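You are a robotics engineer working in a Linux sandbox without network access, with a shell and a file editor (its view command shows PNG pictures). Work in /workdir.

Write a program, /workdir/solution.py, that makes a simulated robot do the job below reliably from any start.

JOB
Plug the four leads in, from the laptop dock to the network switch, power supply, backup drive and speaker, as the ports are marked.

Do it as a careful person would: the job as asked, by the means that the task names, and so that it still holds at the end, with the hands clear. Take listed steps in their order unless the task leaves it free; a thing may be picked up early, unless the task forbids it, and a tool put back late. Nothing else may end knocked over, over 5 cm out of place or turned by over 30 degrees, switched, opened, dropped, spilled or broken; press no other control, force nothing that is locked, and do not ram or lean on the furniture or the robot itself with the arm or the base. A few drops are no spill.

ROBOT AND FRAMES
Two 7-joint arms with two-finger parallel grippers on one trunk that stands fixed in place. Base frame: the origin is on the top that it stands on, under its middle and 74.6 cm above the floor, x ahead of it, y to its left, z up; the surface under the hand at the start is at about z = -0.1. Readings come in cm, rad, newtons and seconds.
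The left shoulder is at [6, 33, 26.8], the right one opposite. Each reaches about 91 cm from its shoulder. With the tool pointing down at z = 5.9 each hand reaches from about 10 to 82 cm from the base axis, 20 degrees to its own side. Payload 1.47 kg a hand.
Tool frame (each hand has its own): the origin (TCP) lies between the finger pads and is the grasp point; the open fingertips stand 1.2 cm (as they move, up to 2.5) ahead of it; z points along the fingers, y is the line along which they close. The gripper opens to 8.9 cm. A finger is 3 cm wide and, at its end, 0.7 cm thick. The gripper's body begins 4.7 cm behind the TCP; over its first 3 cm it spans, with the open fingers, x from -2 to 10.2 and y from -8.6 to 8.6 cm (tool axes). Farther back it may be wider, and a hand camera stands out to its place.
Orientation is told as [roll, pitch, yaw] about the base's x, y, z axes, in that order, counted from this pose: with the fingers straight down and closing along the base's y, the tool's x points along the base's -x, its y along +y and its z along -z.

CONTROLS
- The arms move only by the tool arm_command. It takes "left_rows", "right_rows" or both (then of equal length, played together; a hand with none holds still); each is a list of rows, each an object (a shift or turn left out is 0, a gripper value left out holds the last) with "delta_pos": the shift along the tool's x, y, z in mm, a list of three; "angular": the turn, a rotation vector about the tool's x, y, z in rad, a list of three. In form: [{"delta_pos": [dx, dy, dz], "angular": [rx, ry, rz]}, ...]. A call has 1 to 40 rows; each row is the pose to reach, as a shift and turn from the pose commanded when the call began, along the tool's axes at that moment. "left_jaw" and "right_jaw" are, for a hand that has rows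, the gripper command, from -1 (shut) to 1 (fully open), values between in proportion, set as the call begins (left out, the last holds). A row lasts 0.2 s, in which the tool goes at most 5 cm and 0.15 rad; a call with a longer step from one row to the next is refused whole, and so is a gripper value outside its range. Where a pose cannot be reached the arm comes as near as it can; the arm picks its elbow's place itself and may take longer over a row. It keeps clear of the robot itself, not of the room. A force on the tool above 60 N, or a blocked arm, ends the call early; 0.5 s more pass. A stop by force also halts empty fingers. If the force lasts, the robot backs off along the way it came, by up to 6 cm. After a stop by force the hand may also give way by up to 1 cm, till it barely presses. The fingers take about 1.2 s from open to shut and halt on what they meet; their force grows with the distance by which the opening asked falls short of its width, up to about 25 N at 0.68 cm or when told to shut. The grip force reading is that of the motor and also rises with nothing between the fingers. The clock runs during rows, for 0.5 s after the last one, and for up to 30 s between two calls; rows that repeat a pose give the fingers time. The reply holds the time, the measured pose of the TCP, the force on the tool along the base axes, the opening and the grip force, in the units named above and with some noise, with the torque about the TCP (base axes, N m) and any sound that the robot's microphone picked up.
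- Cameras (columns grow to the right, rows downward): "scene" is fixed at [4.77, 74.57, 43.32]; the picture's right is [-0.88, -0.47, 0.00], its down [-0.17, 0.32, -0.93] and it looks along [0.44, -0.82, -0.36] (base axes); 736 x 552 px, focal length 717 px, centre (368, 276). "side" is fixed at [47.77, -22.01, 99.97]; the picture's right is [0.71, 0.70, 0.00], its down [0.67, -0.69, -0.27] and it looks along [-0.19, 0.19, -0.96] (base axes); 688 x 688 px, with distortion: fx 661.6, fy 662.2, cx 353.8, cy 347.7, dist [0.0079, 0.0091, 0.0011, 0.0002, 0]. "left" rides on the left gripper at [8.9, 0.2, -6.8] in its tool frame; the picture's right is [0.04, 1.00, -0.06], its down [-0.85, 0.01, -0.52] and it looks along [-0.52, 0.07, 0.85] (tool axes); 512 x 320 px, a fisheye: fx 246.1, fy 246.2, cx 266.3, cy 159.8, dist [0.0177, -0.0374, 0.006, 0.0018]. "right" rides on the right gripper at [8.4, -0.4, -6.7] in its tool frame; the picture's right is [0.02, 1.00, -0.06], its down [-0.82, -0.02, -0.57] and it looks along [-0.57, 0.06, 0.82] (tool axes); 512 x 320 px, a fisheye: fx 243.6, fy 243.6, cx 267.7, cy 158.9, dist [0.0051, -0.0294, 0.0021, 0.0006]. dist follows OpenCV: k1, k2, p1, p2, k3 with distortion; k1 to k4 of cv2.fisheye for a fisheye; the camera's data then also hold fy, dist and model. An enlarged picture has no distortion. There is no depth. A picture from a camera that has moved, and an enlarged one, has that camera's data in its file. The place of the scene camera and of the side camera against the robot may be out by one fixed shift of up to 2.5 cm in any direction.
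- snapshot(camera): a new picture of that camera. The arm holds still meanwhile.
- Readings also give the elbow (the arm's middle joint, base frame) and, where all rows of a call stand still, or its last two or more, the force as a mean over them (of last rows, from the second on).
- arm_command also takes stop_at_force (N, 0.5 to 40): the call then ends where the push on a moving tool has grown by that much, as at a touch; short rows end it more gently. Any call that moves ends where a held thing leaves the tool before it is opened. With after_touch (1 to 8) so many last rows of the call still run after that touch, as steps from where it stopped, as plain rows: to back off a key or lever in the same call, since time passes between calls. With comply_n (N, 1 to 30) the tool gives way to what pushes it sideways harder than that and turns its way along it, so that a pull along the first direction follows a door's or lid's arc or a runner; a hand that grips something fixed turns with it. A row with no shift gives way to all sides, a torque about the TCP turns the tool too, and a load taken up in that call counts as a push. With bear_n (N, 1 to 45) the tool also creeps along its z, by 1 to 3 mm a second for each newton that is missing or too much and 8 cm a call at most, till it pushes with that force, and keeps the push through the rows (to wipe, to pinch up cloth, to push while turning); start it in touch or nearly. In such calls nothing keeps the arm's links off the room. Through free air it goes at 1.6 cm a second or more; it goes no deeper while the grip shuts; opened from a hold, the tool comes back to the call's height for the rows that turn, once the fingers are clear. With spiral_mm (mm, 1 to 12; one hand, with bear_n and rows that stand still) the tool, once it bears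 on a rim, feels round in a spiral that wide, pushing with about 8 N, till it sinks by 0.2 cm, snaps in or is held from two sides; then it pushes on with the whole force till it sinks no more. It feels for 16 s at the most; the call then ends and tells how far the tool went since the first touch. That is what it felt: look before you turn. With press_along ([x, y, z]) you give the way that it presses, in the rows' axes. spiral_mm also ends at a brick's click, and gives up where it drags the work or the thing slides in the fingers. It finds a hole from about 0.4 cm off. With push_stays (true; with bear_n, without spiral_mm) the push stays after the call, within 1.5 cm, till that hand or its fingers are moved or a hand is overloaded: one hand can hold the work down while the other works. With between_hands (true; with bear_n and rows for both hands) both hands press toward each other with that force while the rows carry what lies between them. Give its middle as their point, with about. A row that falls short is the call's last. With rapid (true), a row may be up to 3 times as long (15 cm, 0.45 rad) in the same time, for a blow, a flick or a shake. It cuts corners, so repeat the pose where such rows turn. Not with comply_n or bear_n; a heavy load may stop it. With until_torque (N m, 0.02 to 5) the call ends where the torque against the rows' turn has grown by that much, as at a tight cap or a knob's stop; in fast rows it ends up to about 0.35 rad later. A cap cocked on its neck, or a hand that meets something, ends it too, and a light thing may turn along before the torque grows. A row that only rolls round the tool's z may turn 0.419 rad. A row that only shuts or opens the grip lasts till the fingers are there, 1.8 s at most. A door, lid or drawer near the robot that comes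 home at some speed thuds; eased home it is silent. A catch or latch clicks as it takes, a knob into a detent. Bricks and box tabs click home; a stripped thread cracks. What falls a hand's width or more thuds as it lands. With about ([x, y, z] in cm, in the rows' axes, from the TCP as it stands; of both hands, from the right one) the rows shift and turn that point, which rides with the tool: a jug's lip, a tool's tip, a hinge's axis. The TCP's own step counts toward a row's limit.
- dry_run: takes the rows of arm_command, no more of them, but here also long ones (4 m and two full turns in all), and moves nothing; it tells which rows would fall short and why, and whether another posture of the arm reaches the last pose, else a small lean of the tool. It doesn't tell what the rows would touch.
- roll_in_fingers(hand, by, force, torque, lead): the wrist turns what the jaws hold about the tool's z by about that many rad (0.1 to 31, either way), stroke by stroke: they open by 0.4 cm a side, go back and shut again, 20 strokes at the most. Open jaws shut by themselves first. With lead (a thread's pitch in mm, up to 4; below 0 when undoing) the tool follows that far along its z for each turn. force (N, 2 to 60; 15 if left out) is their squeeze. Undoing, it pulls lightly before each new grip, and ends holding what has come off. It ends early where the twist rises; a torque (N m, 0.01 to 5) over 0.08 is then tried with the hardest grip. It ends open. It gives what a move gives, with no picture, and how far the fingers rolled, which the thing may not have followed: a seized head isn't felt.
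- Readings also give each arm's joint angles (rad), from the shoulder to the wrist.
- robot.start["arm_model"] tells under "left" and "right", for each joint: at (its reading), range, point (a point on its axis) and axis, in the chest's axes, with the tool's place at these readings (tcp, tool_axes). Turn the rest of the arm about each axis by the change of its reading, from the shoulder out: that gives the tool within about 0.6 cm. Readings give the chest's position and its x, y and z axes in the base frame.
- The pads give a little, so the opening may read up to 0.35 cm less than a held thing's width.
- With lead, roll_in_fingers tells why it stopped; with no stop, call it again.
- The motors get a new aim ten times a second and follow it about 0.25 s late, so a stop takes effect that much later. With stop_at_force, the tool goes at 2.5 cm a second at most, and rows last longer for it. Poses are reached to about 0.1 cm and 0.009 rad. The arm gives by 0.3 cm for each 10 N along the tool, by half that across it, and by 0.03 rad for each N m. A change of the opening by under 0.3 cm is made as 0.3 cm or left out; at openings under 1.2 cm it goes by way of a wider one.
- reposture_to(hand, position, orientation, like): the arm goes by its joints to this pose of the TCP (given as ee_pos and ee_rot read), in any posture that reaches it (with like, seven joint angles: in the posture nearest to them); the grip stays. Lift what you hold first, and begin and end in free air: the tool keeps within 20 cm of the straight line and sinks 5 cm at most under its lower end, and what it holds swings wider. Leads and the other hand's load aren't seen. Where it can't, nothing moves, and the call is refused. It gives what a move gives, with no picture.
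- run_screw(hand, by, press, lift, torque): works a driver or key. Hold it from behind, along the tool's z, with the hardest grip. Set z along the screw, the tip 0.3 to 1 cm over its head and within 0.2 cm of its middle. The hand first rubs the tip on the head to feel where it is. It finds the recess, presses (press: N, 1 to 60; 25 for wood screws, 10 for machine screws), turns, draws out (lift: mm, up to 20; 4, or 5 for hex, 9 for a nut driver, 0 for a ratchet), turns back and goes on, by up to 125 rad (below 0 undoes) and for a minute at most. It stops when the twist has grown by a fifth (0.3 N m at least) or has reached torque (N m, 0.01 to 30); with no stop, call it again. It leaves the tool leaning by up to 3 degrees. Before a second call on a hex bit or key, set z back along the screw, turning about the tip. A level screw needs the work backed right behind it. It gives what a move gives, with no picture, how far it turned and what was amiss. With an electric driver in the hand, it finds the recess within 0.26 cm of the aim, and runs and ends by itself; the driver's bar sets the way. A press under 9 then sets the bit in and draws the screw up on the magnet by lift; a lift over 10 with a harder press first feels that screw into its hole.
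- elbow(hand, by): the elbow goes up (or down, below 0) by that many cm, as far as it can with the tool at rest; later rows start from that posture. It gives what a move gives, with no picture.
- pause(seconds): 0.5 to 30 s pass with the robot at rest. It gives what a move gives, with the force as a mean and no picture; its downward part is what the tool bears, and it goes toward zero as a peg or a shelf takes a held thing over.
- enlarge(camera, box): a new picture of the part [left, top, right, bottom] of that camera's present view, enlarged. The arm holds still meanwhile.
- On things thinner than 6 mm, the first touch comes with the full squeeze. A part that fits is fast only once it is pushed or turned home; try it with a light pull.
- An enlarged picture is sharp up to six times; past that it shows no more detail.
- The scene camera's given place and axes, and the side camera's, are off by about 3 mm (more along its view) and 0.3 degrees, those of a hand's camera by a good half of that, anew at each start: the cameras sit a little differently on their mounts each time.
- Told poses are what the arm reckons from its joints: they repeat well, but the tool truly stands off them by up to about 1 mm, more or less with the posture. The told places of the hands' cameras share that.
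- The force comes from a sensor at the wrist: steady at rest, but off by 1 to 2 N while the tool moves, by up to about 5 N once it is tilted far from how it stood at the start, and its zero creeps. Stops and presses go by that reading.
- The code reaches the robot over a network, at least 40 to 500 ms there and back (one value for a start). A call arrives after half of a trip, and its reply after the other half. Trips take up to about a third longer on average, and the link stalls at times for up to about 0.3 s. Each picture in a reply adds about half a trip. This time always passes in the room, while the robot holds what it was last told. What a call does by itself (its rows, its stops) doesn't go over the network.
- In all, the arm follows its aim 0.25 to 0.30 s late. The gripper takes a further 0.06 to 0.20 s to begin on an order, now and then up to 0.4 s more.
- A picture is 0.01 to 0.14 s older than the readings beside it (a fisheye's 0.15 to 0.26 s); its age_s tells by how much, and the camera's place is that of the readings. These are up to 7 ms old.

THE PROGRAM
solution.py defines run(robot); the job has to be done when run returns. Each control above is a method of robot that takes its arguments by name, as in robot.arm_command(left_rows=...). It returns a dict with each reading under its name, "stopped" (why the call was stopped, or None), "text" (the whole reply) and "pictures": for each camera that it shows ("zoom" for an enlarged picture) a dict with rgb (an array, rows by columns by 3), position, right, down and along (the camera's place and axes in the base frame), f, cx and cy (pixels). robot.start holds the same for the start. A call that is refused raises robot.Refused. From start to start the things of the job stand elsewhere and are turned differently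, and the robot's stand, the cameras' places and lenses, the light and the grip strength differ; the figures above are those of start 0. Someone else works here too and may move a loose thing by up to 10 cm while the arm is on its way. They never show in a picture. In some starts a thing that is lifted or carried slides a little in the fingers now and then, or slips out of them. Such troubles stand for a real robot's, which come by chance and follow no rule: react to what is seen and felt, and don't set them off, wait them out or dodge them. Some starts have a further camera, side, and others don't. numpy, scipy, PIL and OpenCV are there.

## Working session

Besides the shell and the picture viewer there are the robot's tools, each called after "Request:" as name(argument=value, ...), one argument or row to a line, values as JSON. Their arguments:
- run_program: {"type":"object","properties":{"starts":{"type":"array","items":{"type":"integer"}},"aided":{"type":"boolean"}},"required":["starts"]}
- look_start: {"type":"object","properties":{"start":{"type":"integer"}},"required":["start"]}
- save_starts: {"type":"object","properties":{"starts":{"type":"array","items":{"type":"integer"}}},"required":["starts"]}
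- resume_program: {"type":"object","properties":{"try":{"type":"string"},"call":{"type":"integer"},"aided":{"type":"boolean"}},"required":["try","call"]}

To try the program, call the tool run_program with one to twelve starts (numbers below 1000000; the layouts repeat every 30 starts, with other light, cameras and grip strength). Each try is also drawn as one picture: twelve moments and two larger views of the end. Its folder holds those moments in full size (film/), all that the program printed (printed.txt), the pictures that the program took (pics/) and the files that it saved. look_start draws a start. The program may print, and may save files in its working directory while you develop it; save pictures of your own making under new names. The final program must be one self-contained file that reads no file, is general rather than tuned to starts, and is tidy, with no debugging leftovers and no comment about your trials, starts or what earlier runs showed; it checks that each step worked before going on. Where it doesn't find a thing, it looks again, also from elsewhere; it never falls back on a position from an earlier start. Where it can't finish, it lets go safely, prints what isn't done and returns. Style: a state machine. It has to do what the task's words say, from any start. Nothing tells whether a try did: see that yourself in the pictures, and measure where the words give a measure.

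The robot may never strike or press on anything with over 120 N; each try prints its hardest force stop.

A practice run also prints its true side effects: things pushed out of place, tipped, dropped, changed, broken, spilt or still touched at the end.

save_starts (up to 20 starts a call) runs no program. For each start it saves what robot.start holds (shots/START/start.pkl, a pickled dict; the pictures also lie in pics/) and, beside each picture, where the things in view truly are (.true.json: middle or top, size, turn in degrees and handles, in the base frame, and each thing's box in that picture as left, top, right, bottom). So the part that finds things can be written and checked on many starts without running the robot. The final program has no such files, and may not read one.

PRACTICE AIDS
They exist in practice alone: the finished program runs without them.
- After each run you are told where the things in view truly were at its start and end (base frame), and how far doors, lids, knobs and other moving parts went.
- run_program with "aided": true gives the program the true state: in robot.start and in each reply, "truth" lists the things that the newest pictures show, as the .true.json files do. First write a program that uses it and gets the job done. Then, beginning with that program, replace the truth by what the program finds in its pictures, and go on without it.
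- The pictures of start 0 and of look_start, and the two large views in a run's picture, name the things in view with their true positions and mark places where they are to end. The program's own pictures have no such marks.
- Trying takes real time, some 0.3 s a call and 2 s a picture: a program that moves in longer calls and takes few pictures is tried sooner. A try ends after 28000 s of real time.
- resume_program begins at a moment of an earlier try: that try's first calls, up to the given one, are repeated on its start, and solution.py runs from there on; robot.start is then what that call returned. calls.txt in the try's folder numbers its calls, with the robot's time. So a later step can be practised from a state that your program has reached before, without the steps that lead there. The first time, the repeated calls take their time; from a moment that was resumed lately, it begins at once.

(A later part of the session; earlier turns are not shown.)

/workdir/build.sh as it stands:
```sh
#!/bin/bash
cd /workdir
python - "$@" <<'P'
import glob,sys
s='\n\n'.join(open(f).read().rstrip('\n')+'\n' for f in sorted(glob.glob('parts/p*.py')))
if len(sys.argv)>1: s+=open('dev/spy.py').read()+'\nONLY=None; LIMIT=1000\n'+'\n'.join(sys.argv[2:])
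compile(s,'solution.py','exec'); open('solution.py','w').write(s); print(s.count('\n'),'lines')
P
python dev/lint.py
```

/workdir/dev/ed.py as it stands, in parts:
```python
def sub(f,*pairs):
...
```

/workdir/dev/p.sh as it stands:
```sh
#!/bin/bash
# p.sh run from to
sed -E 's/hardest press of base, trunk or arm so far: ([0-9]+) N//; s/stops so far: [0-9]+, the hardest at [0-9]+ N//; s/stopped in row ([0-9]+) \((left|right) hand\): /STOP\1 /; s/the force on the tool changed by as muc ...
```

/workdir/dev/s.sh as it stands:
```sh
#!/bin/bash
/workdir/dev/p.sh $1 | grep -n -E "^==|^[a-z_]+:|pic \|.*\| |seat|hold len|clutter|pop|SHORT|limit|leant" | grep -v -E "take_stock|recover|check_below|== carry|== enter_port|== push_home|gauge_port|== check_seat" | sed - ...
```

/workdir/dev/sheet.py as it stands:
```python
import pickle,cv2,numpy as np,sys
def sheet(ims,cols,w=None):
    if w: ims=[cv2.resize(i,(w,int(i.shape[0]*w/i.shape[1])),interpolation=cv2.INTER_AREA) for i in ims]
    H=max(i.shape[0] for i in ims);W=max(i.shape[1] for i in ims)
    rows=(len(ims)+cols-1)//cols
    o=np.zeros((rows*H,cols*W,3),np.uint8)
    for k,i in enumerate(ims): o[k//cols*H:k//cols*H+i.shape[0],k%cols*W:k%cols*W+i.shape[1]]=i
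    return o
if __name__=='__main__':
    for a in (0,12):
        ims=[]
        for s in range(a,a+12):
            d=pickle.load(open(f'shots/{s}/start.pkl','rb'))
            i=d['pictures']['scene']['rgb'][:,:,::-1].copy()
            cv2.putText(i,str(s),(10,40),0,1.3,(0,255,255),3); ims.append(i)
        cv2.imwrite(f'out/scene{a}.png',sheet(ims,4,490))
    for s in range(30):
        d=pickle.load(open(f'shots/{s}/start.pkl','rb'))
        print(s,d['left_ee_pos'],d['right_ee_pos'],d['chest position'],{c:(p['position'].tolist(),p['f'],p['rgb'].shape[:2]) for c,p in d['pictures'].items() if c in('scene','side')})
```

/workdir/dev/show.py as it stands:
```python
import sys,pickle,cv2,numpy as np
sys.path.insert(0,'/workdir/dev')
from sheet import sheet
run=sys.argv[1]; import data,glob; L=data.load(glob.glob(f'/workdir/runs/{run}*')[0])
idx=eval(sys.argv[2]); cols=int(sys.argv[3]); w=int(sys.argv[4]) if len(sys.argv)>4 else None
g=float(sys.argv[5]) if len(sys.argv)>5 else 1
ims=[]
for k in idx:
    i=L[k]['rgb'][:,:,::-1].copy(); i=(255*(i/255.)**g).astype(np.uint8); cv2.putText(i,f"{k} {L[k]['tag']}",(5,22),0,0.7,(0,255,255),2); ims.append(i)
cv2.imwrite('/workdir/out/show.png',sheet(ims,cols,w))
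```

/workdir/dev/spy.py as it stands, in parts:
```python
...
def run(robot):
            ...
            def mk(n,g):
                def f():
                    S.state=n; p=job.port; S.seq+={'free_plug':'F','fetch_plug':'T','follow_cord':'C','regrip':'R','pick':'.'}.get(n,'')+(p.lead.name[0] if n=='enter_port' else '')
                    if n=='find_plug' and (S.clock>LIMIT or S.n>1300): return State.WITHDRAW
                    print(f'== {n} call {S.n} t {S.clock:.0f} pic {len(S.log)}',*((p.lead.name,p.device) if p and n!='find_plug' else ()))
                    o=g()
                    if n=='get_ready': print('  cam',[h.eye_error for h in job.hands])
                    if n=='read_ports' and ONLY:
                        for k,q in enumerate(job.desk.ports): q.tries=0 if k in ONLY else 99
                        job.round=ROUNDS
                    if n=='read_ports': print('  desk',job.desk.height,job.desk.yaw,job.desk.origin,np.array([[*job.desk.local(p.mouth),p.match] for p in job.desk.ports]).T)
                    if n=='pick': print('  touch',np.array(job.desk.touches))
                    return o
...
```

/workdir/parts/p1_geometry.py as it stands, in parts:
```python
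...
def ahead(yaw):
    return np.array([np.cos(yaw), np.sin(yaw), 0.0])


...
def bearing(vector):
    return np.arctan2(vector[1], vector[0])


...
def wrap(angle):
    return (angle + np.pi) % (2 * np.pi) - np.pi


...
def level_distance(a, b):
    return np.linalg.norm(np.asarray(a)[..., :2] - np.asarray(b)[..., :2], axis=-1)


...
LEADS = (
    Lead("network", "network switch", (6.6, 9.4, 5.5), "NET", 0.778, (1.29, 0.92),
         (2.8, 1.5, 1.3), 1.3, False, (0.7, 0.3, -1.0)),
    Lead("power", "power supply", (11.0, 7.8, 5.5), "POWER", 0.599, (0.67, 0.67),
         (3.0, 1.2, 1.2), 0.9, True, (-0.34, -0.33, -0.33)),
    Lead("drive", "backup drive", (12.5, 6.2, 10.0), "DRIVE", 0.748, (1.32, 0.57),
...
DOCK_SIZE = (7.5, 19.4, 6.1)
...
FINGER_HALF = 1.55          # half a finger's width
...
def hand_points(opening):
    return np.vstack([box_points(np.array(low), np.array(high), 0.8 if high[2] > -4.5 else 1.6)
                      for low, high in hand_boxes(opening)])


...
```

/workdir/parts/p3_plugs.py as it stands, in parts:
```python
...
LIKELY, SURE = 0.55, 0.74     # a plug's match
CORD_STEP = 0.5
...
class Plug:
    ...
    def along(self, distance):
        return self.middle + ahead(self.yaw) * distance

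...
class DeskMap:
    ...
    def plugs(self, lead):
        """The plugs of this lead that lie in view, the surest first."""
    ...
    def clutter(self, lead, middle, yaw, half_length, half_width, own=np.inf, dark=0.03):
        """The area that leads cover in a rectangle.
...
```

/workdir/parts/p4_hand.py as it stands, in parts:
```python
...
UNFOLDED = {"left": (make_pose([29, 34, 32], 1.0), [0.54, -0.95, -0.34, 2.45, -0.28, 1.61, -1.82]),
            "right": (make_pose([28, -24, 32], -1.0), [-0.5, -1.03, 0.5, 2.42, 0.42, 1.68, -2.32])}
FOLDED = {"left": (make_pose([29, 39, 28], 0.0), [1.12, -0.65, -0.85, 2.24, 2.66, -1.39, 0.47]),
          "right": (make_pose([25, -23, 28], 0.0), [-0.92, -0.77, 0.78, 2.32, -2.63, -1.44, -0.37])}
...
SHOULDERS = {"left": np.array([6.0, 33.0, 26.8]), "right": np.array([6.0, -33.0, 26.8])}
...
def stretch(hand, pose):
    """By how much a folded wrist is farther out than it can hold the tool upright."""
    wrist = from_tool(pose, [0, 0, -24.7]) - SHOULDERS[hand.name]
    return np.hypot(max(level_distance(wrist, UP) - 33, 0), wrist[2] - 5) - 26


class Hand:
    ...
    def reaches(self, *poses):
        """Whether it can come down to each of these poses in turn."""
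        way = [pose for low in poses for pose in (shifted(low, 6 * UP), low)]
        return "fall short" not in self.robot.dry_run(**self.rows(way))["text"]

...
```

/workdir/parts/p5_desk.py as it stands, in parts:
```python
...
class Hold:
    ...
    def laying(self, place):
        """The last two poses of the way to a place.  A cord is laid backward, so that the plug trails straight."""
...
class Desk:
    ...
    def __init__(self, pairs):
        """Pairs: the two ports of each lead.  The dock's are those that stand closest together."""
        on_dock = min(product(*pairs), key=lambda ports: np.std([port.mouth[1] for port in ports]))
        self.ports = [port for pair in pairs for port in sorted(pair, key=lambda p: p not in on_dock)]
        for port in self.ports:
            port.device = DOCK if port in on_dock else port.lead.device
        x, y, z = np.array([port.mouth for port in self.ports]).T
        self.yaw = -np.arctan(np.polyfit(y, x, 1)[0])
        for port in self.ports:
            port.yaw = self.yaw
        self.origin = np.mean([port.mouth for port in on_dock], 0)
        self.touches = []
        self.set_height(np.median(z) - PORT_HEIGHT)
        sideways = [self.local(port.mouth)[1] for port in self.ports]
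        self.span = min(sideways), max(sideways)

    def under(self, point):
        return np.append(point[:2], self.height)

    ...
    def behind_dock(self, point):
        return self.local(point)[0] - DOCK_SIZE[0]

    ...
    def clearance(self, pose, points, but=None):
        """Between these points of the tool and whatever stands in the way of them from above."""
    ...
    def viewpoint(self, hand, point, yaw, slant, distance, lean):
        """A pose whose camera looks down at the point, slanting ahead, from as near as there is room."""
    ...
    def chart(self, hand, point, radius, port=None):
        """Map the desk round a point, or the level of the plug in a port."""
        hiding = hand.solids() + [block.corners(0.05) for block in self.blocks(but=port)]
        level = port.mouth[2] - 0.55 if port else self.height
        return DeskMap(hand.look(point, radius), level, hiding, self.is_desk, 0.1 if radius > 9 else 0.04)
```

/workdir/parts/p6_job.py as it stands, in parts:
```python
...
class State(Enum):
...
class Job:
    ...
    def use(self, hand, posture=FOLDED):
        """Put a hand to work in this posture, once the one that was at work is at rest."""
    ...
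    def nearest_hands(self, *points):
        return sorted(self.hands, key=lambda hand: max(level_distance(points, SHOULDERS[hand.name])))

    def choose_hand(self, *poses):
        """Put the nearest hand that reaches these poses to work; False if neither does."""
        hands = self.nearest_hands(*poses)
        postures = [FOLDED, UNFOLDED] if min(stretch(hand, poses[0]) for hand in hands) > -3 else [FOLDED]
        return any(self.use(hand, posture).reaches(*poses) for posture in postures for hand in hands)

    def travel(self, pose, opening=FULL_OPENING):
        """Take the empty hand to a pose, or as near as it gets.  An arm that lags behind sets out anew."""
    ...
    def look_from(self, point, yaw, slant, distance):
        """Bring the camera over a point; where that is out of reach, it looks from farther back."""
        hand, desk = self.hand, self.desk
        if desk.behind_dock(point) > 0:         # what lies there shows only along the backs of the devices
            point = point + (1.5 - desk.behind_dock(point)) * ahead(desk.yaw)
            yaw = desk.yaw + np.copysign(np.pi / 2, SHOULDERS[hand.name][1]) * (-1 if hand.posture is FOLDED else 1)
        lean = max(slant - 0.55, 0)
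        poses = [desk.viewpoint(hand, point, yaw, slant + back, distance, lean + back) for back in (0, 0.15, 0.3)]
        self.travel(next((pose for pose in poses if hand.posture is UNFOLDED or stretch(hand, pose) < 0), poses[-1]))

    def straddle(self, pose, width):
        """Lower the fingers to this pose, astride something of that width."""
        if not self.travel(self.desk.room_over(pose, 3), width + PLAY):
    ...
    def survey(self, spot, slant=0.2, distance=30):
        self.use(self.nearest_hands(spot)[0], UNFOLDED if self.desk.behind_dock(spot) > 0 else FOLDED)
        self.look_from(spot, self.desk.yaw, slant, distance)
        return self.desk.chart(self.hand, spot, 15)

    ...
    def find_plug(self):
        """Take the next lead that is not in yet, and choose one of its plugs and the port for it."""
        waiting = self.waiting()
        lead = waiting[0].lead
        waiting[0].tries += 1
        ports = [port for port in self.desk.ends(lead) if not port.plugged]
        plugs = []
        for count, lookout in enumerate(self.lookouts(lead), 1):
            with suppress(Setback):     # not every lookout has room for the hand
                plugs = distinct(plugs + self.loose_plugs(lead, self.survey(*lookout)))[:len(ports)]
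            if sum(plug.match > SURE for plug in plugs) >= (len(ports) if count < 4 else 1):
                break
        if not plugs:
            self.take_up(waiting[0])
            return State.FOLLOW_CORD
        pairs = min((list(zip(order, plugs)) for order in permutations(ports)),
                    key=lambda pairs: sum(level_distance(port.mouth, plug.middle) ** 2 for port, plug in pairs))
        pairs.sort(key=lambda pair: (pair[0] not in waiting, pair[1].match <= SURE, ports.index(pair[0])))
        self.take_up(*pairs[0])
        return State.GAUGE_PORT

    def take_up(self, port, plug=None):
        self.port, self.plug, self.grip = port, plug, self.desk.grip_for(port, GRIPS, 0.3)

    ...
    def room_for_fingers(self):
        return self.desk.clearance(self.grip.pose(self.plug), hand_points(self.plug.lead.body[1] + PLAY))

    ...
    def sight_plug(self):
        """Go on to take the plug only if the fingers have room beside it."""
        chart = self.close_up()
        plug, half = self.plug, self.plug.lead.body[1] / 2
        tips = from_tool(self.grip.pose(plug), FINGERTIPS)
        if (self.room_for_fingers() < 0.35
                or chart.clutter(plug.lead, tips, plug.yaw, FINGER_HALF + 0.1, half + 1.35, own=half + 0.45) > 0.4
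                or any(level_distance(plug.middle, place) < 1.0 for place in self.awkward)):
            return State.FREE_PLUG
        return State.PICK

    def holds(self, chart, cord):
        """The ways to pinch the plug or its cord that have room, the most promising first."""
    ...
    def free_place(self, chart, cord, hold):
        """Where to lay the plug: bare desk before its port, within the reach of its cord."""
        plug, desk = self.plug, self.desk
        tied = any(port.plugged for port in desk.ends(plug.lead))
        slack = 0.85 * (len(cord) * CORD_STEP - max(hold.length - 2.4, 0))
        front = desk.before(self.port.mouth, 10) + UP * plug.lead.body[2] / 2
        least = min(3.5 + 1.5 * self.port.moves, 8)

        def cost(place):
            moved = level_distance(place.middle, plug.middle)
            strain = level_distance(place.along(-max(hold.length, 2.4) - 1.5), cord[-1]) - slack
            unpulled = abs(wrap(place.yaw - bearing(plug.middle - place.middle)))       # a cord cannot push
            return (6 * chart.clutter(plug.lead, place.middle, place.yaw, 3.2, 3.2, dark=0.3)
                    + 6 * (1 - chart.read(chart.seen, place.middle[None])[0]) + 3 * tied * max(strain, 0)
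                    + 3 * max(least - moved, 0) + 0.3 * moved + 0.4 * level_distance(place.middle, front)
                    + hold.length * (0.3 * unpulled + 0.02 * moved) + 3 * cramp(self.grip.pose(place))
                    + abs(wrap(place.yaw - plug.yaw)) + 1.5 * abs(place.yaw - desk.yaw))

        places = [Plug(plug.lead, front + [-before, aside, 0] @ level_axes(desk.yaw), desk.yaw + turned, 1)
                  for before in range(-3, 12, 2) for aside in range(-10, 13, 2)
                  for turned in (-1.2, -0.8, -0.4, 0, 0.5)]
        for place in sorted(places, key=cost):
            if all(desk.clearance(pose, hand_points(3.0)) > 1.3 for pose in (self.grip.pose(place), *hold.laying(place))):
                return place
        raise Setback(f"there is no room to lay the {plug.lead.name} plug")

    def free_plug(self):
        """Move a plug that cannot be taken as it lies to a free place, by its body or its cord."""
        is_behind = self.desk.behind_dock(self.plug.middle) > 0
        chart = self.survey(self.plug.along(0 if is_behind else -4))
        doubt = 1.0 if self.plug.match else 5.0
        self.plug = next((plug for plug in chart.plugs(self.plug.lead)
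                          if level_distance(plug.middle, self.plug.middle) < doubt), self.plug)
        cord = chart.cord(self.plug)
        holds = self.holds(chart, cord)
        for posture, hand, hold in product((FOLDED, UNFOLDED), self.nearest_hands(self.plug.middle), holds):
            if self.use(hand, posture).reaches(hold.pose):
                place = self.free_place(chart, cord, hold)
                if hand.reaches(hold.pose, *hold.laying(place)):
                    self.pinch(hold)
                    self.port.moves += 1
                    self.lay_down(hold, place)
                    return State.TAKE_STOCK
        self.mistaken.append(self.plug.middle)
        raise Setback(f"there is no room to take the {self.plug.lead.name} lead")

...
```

```bash
cd /workdir && cp -r parts old/parts_052 && cat dev/ed.py && python - <<'EOF'
import sys; sys.path.insert(0,'dev')
from ed import sub
sub('parts/p6_job.py',
('''        if desk.behind_dock(point) > 0:         # what lies there shows only along the backs of the devices
            point = point + (1.5 - desk.behind_dock(point)) * ahead(desk.yaw)
            yaw = desk.yaw + np.copysign(np.pi / 2, SHOULDERS[hand.name][1]) * (-1 if hand.posture is FOLDED else 1)
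        lean = max(slant - 0.55, 0)
        poses = [desk.viewpoint(hand, point, yaw, slant + back, distance, lean + back) for back in (0, 0.15, 0.3)]
        self.travel(next((pose for pose in poses if hand.posture is UNFOLDED or stretch(hand, pose) < 0), poses[-1]))
''','''        if desk.behind_dock(point) > 0:         # what lies there shows only along the backs of the devices
            point, slant = point + (1.5 - desk.behind_dock(point)) * ahead(desk.yaw), min(slant, 0.25)
            yaw = desk.yaw + np.copysign(2.0, SHOULDERS[hand.name][1]) * (-1 if hand.posture is FOLDED else 1)
        for back in (0, 0.15, 0.3):
            pose = desk.viewpoint(hand, point, yaw, slant + back, distance, max(slant - 0.55, 0) + back)
            if hand.posture is UNFOLDED or stretch(hand, pose) < 0:
                break
        self.travel(pose)
'''),
('''        if (self.room_for_fingers() < 0.35
                or chart.clutter(plug.lead, tips, plug.yaw, FINGER_HALF + 0.1, half + 1.35, own=half + 0.45) > 0.4
''','''        clutter = chart.clutter(plug.lead, tips, plug.yaw, FINGER_HALF + 0.1, half + 1.35, own=half + 0.45)
        if (self.room_for_fingers() < 0.35 or clutter > 0.4 + 0.5 * self.port.moves ** 2
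'''),
('''        least = min(3.5 + 1.5 * self.port.moves, 8)

''','''        least = min(3.5 + 1.5 * self.port.moves, 8)
        far_end = [other.middle for other in chart.plugs(plug.lead) if level_distance(other.middle, plug.middle) > 1]

'''),
('''            unpulled = abs(wrap(place.yaw - bearing(plug.middle - place.middle)))       # a cord cannot push
            return (6 * chart.clutter(plug.lead, place.middle, place.yaw, 3.2, 3.2, dark=0.3)
''','''            unpulled = abs(wrap(place.yaw - bearing(plug.middle - place.middle)))       # a cord cannot push
            crowding = sum(max(5 - level_distance(place.middle, middle), 0) for middle in far_end)
            return (6 * (chart.clutter(plug.lead, place.middle, place.yaw, 3.2, 3.2, dark=0.3) + crowding)
'''),
('''            if all(desk.clearance(pose, hand_points(3.0)) > 1.3 for pose in (self.grip.pose(place), *hold.laying(place))):
''','''            poses = self.grip.pose(place), *hold.laying(place)
            if all(desk.clearance(pose, hand_points(3.0)) > 1.3 for pose in poses):
'''),
('''        holds = self.holds(chart, cord)
        for posture, hand, hold in product((FOLDED, UNFOLDED), self.nearest_hands(self.plug.middle), holds):
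            if self.use(hand, posture).reaches(hold.pose):
                place = self.free_place(chart, cord, hold)
                if hand.reaches(hold.pose, *hold.laying(place)):
''','''        for hold in self.holds(chart, cord)[:16]:
            if self.choose_hand(hold.pose):
                place = self.free_place(chart, cord, hold)
                if self.choose_hand(hold.pose, *hold.laying(place)):
'''))
sub('parts/p5_desk.py',
('''        """Pairs: the two ports of each lead.  The dock's are those that stand closest together."""
        on_dock = min(product(*pairs), key=lambda ports: np.std([port.mouth[1] for port in ports]))
''','''        """Pairs: the two ports of each lead.  The dock's are those that stand closest together.

        The long leads come first, for they have the slack to give way to the short ones.
        """
        on_dock = min(product(*pairs), key=lambda ports: np.std([port.mouth[1] for port in ports]))
        pairs = sorted(pairs, key=lambda pair: level_distance(pair[0].mouth, pair[1].mouth) < DOCK_SIZE[1])
'''))
sub('dev/spy.py',
("for k,q in enumerate(job.desk.ports): q.tries","for k,q in enumerate(sorted(job.desk.ports,key=lambda p:LEADS.index(p.lead))): q.tries"),
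("p.match] for p in job.desk.ports]).T)","p.match] for p in sorted(job.desk.ports,key=lambda p:LEADS.index(p.lead))]).T)"))
EOF
./build.sh dev "LIMIT=1600"
```

```text
def sub(f,*pairs):
    f='/workdir/'+f; s=open(f).read()
    for a,b in pairs:
        if isinstance(a,tuple):
            i=s.index(a[0]); j=s.index(a[1],i) if a[1] else len(s); s=s[:i]+b+s[j:]
        else:
            assert a in s,a; s=s.replace(a,b)
    open(f,'w').write(s)
1619 lines
unused: []
long lines: 0
```

Request:
run_program(
  starts=[232,239,233],
)

```text
start 232: the program ran to its end; ended at 861 s after 415 calls; force stops 0; side effects: none; picture: runs/053_start232/film.png
truly, at the start (base frame, cm): network lead middle [45.2, 6.7, 2.5]; network plug middle [60.4, -3.9, 0.5], turned -63.0 degrees; network plug middle [46.6, 24.4, 0.5], turned -65.0 degrees; power lead middle [36.7, 10.9, 0.4]; power plug middle [46.4, 4.0, 0.4], turned -120.0 degrees; power plug middle [40.7, 13.4, 0.5], turned -123.0 degrees; drive lead middle [31.8, -10.6, 0.1]; drive plug middle [39.7, -12.3, 0.3], turned -154.0 degrees; drive plug middle [32.3, -21.2, 0.3], turned -149.0 degrees; sound lead middle [31.0, -13.4, 0.1]; sound plug middle [43.0, -1.3, 0.4], turned -146.0 degrees; sound plug middle [41.5, -27.1, 0.4], turned -69.0 degrees
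truly, at the end (base frame, cm): network lead middle [41.1, 14.7, 2.0]; network plug middle [47.9, 1.6, 2.8], turned -89.0 degrees; network plug middle [47.5, 32.9, 2.8], turned -90.0 degrees; power lead middle [41.8, 13.1, 2.7]; power plug middle [47.6, 6.0, 2.9], turned 90.0 degrees; power plug middle [47.4, 18.4, 2.8], turned 91.0 degrees; drive lead middle [40.6, -13.3, 1.4]; drive plug middle [47.7, -7.2, 2.8], turned -90.0 degrees; drive plug middle [47.9, -19.7, 2.9], turned -88.0 degrees; sound lead middle [35.5, -19.6, 0.8]; sound plug middle [48.0, -2.8, 2.8], turned -90.0 degrees; sound plug middle [48.4, -34.1, 2.8], turned -89.0 degrees
F.n.nF.s.sF.pF.p.dF.d
END t 860 cpu 72; WANT 47.8,1.5 47.4,32.8 47.3,5.9 47.2,18.3 47.6,-7.3 47.8,-19.7 47.9,-2.9 48.3,-34.2 z2.9 x1

start 239: the program ran to its end; ended at 1684 s after 977 calls; force stops 0; side effects: none; picture: runs/053_start239/film.png
truly, at the start (base frame, cm): network lead middle [20.5, 19.0, -0.2]; network plug middle [31.4, -1.1, 0.1], turned -126.0 degrees; network plug middle [34.1, 33.1, 0.1], turned -87.0 degrees; power lead middle [35.0, 24.1, -0.3]; power plug middle [39.2, 15.3, 0.1], turned -114.0 degrees; power plug middle [44.3, 26.6, 0.1], turned -114.0 degrees; drive lead middle [26.3, 3.7, -0.3]; drive plug middle [35.2, 7.5, 0.0], turned -106.0 degrees; drive plug middle [31.7, -4.4, 0.0], turned -106.0 degrees; sound lead middle [22.8, -7.3, -0.2]; sound plug middle [41.7, 5.4, 0.1], turned -115.0 degrees; sound plug middle [28.7, -23.1, 0.1], turned -115.0 degrees
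truly, at the end (base frame, cm): network lead middle [34.8, 21.1, 0.6]; network plug middle [43.3, 3.3, 2.4], turned -104.0 degrees; network plug middle [50.7, 33.8, 2.5], turned -104.0 degrees; power lead middle [38.3, 15.5, 1.4]; power plug middle [44.1, 7.7, 2.5], turned -104.0 degrees; power plug middle [47.0, 19.7, 2.4], turned -104.0 degrees; drive lead middle [31.5, -5.4, 0.6]; drive plug middle [30.6, -4.5, 0.5], turned -39.0 degrees; drive plug middle [40.9, -5.0, 2.4], turned -108.0 degrees; sound lead middle [26.3, -16.6, 0.4]; sound plug middle [42.3, -0.9, 2.4], turned -104.0 degrees; sound plug middle [34.9, -31.3, 2.5], turned -104.0 degrees
.s.sRsF.F.nCFF.n.p.p.dFFCFCFCF.F
pick: the fingers shut to 1.32 cm; sight_plug: the drive plug is not where it was seen; free_plug: the drive lead caught on the way; free_plug: the fingers came down on something x2; pick: the fingers shut to 1.95 cm; Not done: the drive lead is not plugged into the backup drive.; END t 1684 cpu 202; WANT 43.1,3.4 50.5,33.8 43.9,7.7 46.9,19.8 40.9,-5.1 38.0,-17.2 42.3,-0.9 34.8,-31.3 z2.6 x1

start 233: the program ran to its end; ended at 629 s after 317 calls; force stops 0; side effects: none; picture: runs/053_start233/film.png
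truly, at the start (base frame, cm): network lead middle [26.1, 14.5, -0.2]; network plug middle [41.2, -2.3, 0.2], turned -91.0 degrees; network plug middle [34.1, 25.5, 0.2], turned -112.0 degrees; power lead middle [28.9, 14.1, -0.1]; power plug middle [29.3, 6.1, 0.2], turned -142.0 degrees; power plug middle [39.0, 11.5, 0.2], turned -104.0 degrees; drive lead middle [26.8, -14.2, 0.0]; drive plug middle [27.7, -4.4, 0.1], turned -31.0 degrees; drive plug middle [36.2, -16.8, 0.1], turned -121.0 degrees; sound lead middle [30.1, -20.3, -0.1]; sound plug middle [38.5, -12.5, 0.2], turned -145.0 degrees; sound plug middle [43.7, -37.6, 0.2], turned -138.0 degrees
truly, at the end (base frame, cm): network lead middle [31.1, 15.7, 0.6]; network plug middle [44.4, 0.6, 2.6], turned -87.0 degrees; network plug middle [42.6, 31.8, 2.6], turned -86.0 degrees; power lead middle [36.3, 10.4, 1.1]; power plug middle [43.9, 4.9, 2.6], turned -86.0 degrees; power plug middle [43.2, 17.3, 2.6], turned -86.0 degrees; drive lead middle [37.9, -15.2, 1.1]; drive plug middle [44.7, -8.3, 2.6], turned -86.0 degrees; drive plug middle [45.4, -20.7, 2.6], turned -87.0 degrees; sound lead middle [33.5, -19.6, 0.6]; sound plug middle [44.7, -3.9, 2.6], turned -87.0 degrees; sound plug middle [46.6, -35.1, 2.6], turned -87.0 degrees
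.n.n.sF.sRsF.p.p.d.d
END t 629 cpu 49; WANT 44.3,0.6 42.4,31.8 43.7,4.9 43.0,17.2 44.5,-8.2 45.3,-20.6 44.6,-3.8 46.5,-35.1 z2.7 x1
```

```bash
cd /workdir && dev/s.sh 053_239 | grep -v -E "pic \||SHORT|== find_plug" | cut -c1-110 | head -70; cat dev/holds.py
```

```text
1:== get_ready c0 p0
12:== read_ports c13 p4
59:== sight_plug c55 p26 sound laptop dock
62: clutter 0.00
63:== pick c57 p27 sound laptop dock
84: seat sound -0.04
97:== sight_plug c80 p32 sound speaker
100: clutter 0.00
101:== pick c82 p33 sound speaker
122: seat sound 0.24
123:== regrip c98 p34 sound speaker
157:== sight_plug c126 p42 network laptop dock
160: clutter 1.72
161:== free_plug c128 p43 network laptop dock
169: hold len 13.3 n [31.34 -1.43] -0.51 m0.96 -> n [29.32 4.62] -1.43 m1.00
201:== sight_plug c163 p51 network laptop dock
205: clutter 0.01
206:== pick c166 p52 network laptop dock
213:pick: the fingers shut to 1.32 cm
234:== sight_plug c187 p59 network laptop dock
238: clutter 0.01
239:== free_plug c190 p60 network laptop dock
243: hold len 0.0 n [30.05 4.73] -1.47 m0.95 -> n [35.03 3.28] -0.23 m1.00
272:== sight_plug c218 p69 network laptop dock
276: clutter 0.01
277:== pick c221 p70 network laptop dock
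298: seat network 0.12
338:== follow_cord c274 p86 network network switch
344:== free_plug c283 p90 network network switch
348: hold len 5.3 n [33.83 33.45] -0.41 m0.67 -> n [32.82 37.44] -0.23 m1.00
404:== sight_plug c338 p108 network network switch
415: clutter 1.02
416:== free_plug c348 p113 network network switch
420: hold len 0.0 n [32.96 37.46] -0.25 m0.68 -> n [41.01 36.07] -0.23 m1.00
478:== sight_plug c405 p133 network network switch
489: clutter 1.46
490:== pick c415 p138 network network switch
511: seat network -0.04
523:== sight_plug c439 p144 power laptop dock
526: clutter 0.00
527:== pick c441 p145 power laptop dock
548: seat power -0.08
559:== sight_plug c464 p150 power power supply
562: clutter 0.00
563:== pick c466 p151 power power supply
584: seat power -0.04
602:== sight_plug c496 p159 drive laptop dock
605: clutter 0.01
606:== pick c498 p160 drive laptop dock
628: seat drive 0.0
676:== sight_plug c559 p181 drive backup drive
681: clutter 1.91
682:== free_plug c563 p183 drive backup drive
687: hold len 5.4 d [35.29 7.42] -0.05 m0.62 -> d [30.6 -7.2] -0.23 m1.00
709:== sight_plug c586 p187 drive backup drive
712: clutter 1.53
713:== free_plug c588 p188 drive backup drive
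717: hold len 4.9 d [30.59 -5.13] 0.21 m0.78 -> d [ 29.19 -13.04] -0.23 m1.00
773:== sight_plug c644 p208 drive backup drive
784:sight_plug: the drive plug is not where it was seen
829:== follow_cord c695 p232 drive backup drive
833:== free_plug c700 p234 drive backup drive
837: hold len 17.4 d [ 20.39 -11.72] 3.03 m0.00 -> d [ 33.08 -13.97] -1.43 m1.00
845:free_plug: the drive lead caught on the way
894:== follow_cord c756 p256 drive backup drive
898:== free_plug c761 p258 drive backup drive
902: hold len 8.4 d [ 24.44 -10.75] -3.08 m0.61 -> d [ 33.54 -12.03] -1.43 m1.00
956:== follow_cord c816 p280 drive backup drive
960:== free_plug c821 p282 drive backup drive
964: hold len 9.9 d [27.91 -8.43] -3.10 m0.62 -> d [ 33.08 -13.97] -1.43 m1.00
import sys,re; sys.path[:0]=['/workdir','/workdir/dev']
from lib import *
run=sys.argv[1].replace('_','_start'); L=R(run); T=open(f'/workdir/runs/{run}/trace.txt').read(); ims=[]
for k,b in enumerate(b for b in T.split('== ') if b.startswith('free_plug')):
    if len(sys.argv)>2 and str(k) not in sys.argv[2].split(','): continue
    q=L[int(re.search(r'pic (\d+)',b)[1])]; m=chart_of(q); g=[l for l in b.split('\n') if 'g7.0' in l or 'g3.5' in l]
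    if g: p,r=[np.array(x.split(),float) for x in re.findall(r'\[([^]]*)\]',g[-1])[:2]]
    else: p,r=q['cord'][0],np.zeros(3)
    S=16; a,c=np.meshgrid(np.arange(10,-10,-1/S),np.arange(10,-10,-1/S),indexing='ij'); G=np.stack([p[0]+a,p[1]+c,a*0+m.desk+.2],-1)
    i=np.uint8(255*(m.view.sample(m.view.rgb,G)/255)**.8)[:,:,::-1].copy(); P=lambda x:np.int32((10-(np.array(x)[...,:2]-p[:2]))*S)[...,::-1].copy()
    for x in q.get('cord',[]): cv2.circle(i,tuple(P(x).tolist()),1,(0,0,255),-1)
    for s in(-1,1): cv2.polylines(i,[P(from_tool(np.r_[p,r],[(-1.55,.83*s,2.4),(1.55,.83*s,2.4),(1.55,1.6*s,2.4),(-1.55,1.6*s,2.4)]))],1,(255,255,255))
    cv2.putText(i,f'{k} z{p[2]-m.desk-2.42:.1f}',(3,14),0,.5,(0,255,255)); ims.append(i)
while len(ims)%4: ims.append(0*ims[0])
cv2.imwrite('/workdir/out/show.png',np.vstack([np.hstack(ims[k:k+4]) for k in range(0,len(ims),4)]))
```

```bash
cd /workdir && python dev/show.py 053_start239 "[42,43,51,108,133,181,183,187,188,208,234,258]" 4 340 0.9
```

```text
(no output)
```

View /workdir/out/show.png

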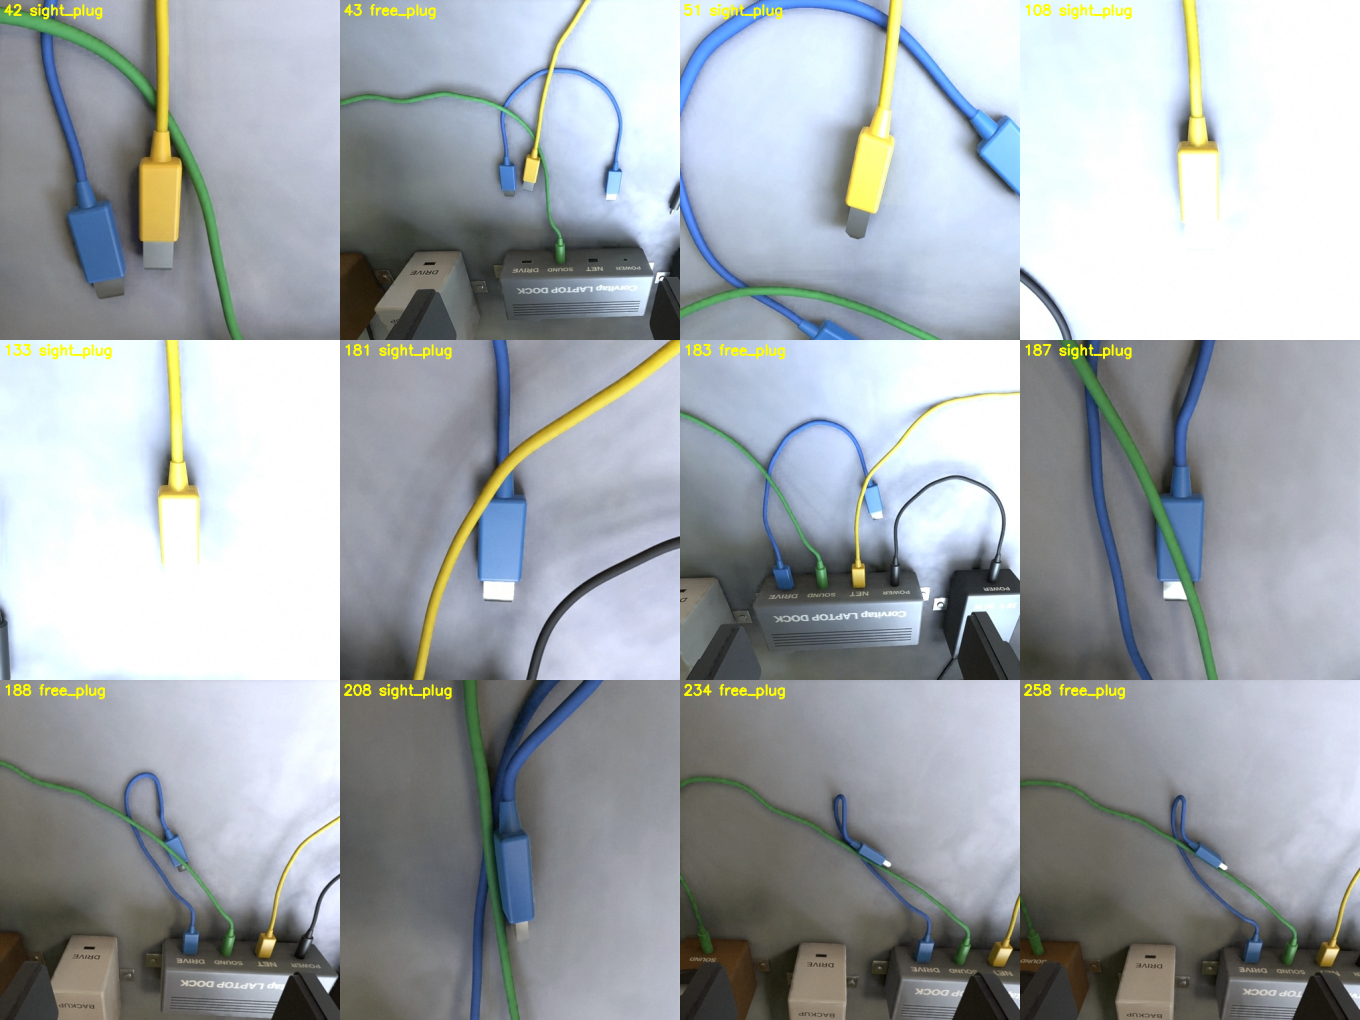

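```bash
cd /workdir && dev/s.sh 053_239 | awk -F: '$1>584 && $1<603' | cut -c1-150; python - <<'EOF'
import sys; sys.path.insert(0,'dev')
from ed import sub
sub('parts/p6_job.py',
('''        pairs = min((list(zip(order, plugs)) for order in permutations(ports)),
                    key=lambda pairs: sum(level_distance(port.mouth, plug.middle) ** 2 for port, plug in pairs))
        pairs.sort(key=lambda pair: (pair[0] not in waiting, pair[1].match <= SURE, ports.index(pair[0])))
        self.take_up(*pairs[0])
        return State.GAUGE_PORT
''','''        self.take_up(*min(self.pair_up(ports, plugs),
                          key=lambda pair: (pair[0] not in waiting, pair[1].match <= SURE, ports.index(pair[0]))))
        return State.GAUGE_PORT

    def pair_up(self, ports, plugs):
        """A port for each plug, such that the lead need not cross itself.  The cord tells where a hidden end lies."""
        ends = [plug.middle for plug in plugs]
        if len(plugs) < len(ports):
            cord = self.survey(self.desk.under(plugs[0].along(-5))).cord(plugs[0])
            ends += [cord[-1]] if len(cord) * CORD_STEP > 17 else []
        order = min(permutations(ports),
                    key=lambda order: sum(level_distance(port.mouth, end) ** 2 for port, end in zip(order, ends)))
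        return zip(order, plugs)
'''))
EOF
./build.sh dev "LIMIT=1700"
```

```text
586:== find_plug c482 p152
589: pic | 152 | d [31.74 -4.47] -0.29 m0.92
590: pic | 153 | d [31.73 -4.48] -0.28 m0.90
592: pic | 154 | d [31.72 -4.53] -0.28 m0.92
593: pic | 155 | d [31.68 -4.52] -0.28 m0.88
602:== sight_plug c496 p159 drive laptop dock
1627 lines
unused: []
long lines: 0
```

Request:
run_program(
  starts=[239,269],
)

```text
start 239: the program ran to its end; ended at 920 s after 518 calls; force stops 0; side effects: none; picture: runs/054_start239/film.png
truly, at the start (base frame, cm): network lead middle [20.5, 19.0, -0.2]; network plug middle [31.4, -1.1, 0.1], turned -126.0 degrees; network plug middle [34.1, 33.1, 0.1], turned -87.0 degrees; power lead middle [35.0, 24.1, -0.3]; power plug middle [39.2, 15.3, 0.1], turned -114.0 degrees; power plug middle [44.3, 26.6, 0.1], turned -114.0 degrees; drive lead middle [26.3, 3.7, -0.3]; drive plug middle [35.2, 7.5, 0.0], turned -106.0 degrees; drive plug middle [31.7, -4.4, 0.0], turned -106.0 degrees; sound lead middle [22.8, -7.3, -0.2]; sound plug middle [41.7, 5.4, 0.1], turned -115.0 degrees; sound plug middle [28.7, -23.1, 0.1], turned -115.0 degrees
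truly, at the end (base frame, cm): network lead middle [35.5, 20.0, 1.0]; network plug middle [43.3, 3.3, 2.5], turned -103.0 degrees; network plug middle [50.7, 33.8, 2.4], turned -104.0 degrees; power lead middle [38.3, 15.5, 1.5]; power plug middle [44.1, 7.7, 2.5], turned -104.0 degrees; power plug middle [47.0, 19.7, 2.4], turned -104.0 degrees; drive lead middle [32.4, -9.4, 0.8]; drive plug middle [40.9, -5.1, 2.4], turned -104.0 degrees; drive plug middle [37.9, -17.2, 2.4], turned -104.0 degrees; sound lead middle [26.3, -16.9, 0.5]; sound plug middle [42.3, -0.9, 2.5], turned -104.0 degrees; sound plug middle [34.9, -31.3, 2.4], turned -104.0 degrees
.s.sRsF.nFF.n.p.p.d.d
END t 920 cpu 81; WANT 43.1,3.4 50.6,33.8 43.9,7.7 46.9,19.8 40.8,-5.1 38.0,-17.2 42.2,-0.9 34.8,-31.3 z2.5 x1

start 269: the program ran to its end; ended at 777 s after 413 calls; force stops 0; side effects: none; picture: runs/054_start269/film.png
truly, at the start (base frame, cm): network lead middle [20.6, 19.0, -0.2]; network plug middle [31.7, -0.7, 0.1], turned -121.0 degrees; network plug middle [34.1, 32.9, 0.1], turned -92.0 degrees; power lead middle [35.0, 24.1, -0.3]; power plug middle [39.2, 15.3, 0.1], turned -114.0 degrees; power plug middle [44.3, 26.6, 0.1], turned -114.0 degrees; drive lead middle [26.3, 3.7, -0.3]; drive plug middle [35.2, 7.5, 0.0], turned -106.0 degrees; drive plug middle [31.7, -4.4, 0.0], turned -106.0 degrees; sound lead middle [22.8, -7.3, -0.2]; sound plug middle [41.7, 5.4, 0.1], turned -115.0 degrees; sound plug middle [28.7, -23.1, 0.1], turned -115.0 degrees
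truly, at the end (base frame, cm): network lead middle [34.8, 21.3, 0.6]; network plug middle [43.3, 3.3, 2.5], turned -104.0 degrees; network plug middle [50.7, 33.7, 2.5], turned -104.0 degrees; power lead middle [38.3, 15.5, 1.6]; power plug middle [44.0, 7.7, 2.5], turned -104.0 degrees; power plug middle [47.0, 19.7, 2.5], turned -103.0 degrees; drive lead middle [32.7, -9.1, 1.0]; drive plug middle [40.9, -5.2, 2.5], turned -102.0 degrees; drive plug middle [38.0, -17.2, 2.5], turned -103.0 degrees; sound lead middle [26.5, -16.9, 0.4]; sound plug middle [42.3, -0.9, 2.5], turned -104.0 degrees; sound plug middle [34.9, -31.3, 2.5], turned -104.0 degrees
.s.sRsFF.n.n.p.pF.d.d
END t 777 cpu 68; WANT 43.1,3.4 50.5,33.8 43.9,7.7 46.9,19.8 40.7,-5.1 37.9,-17.1 42.1,-0.8 34.8,-31.3 z2.6 x1
```

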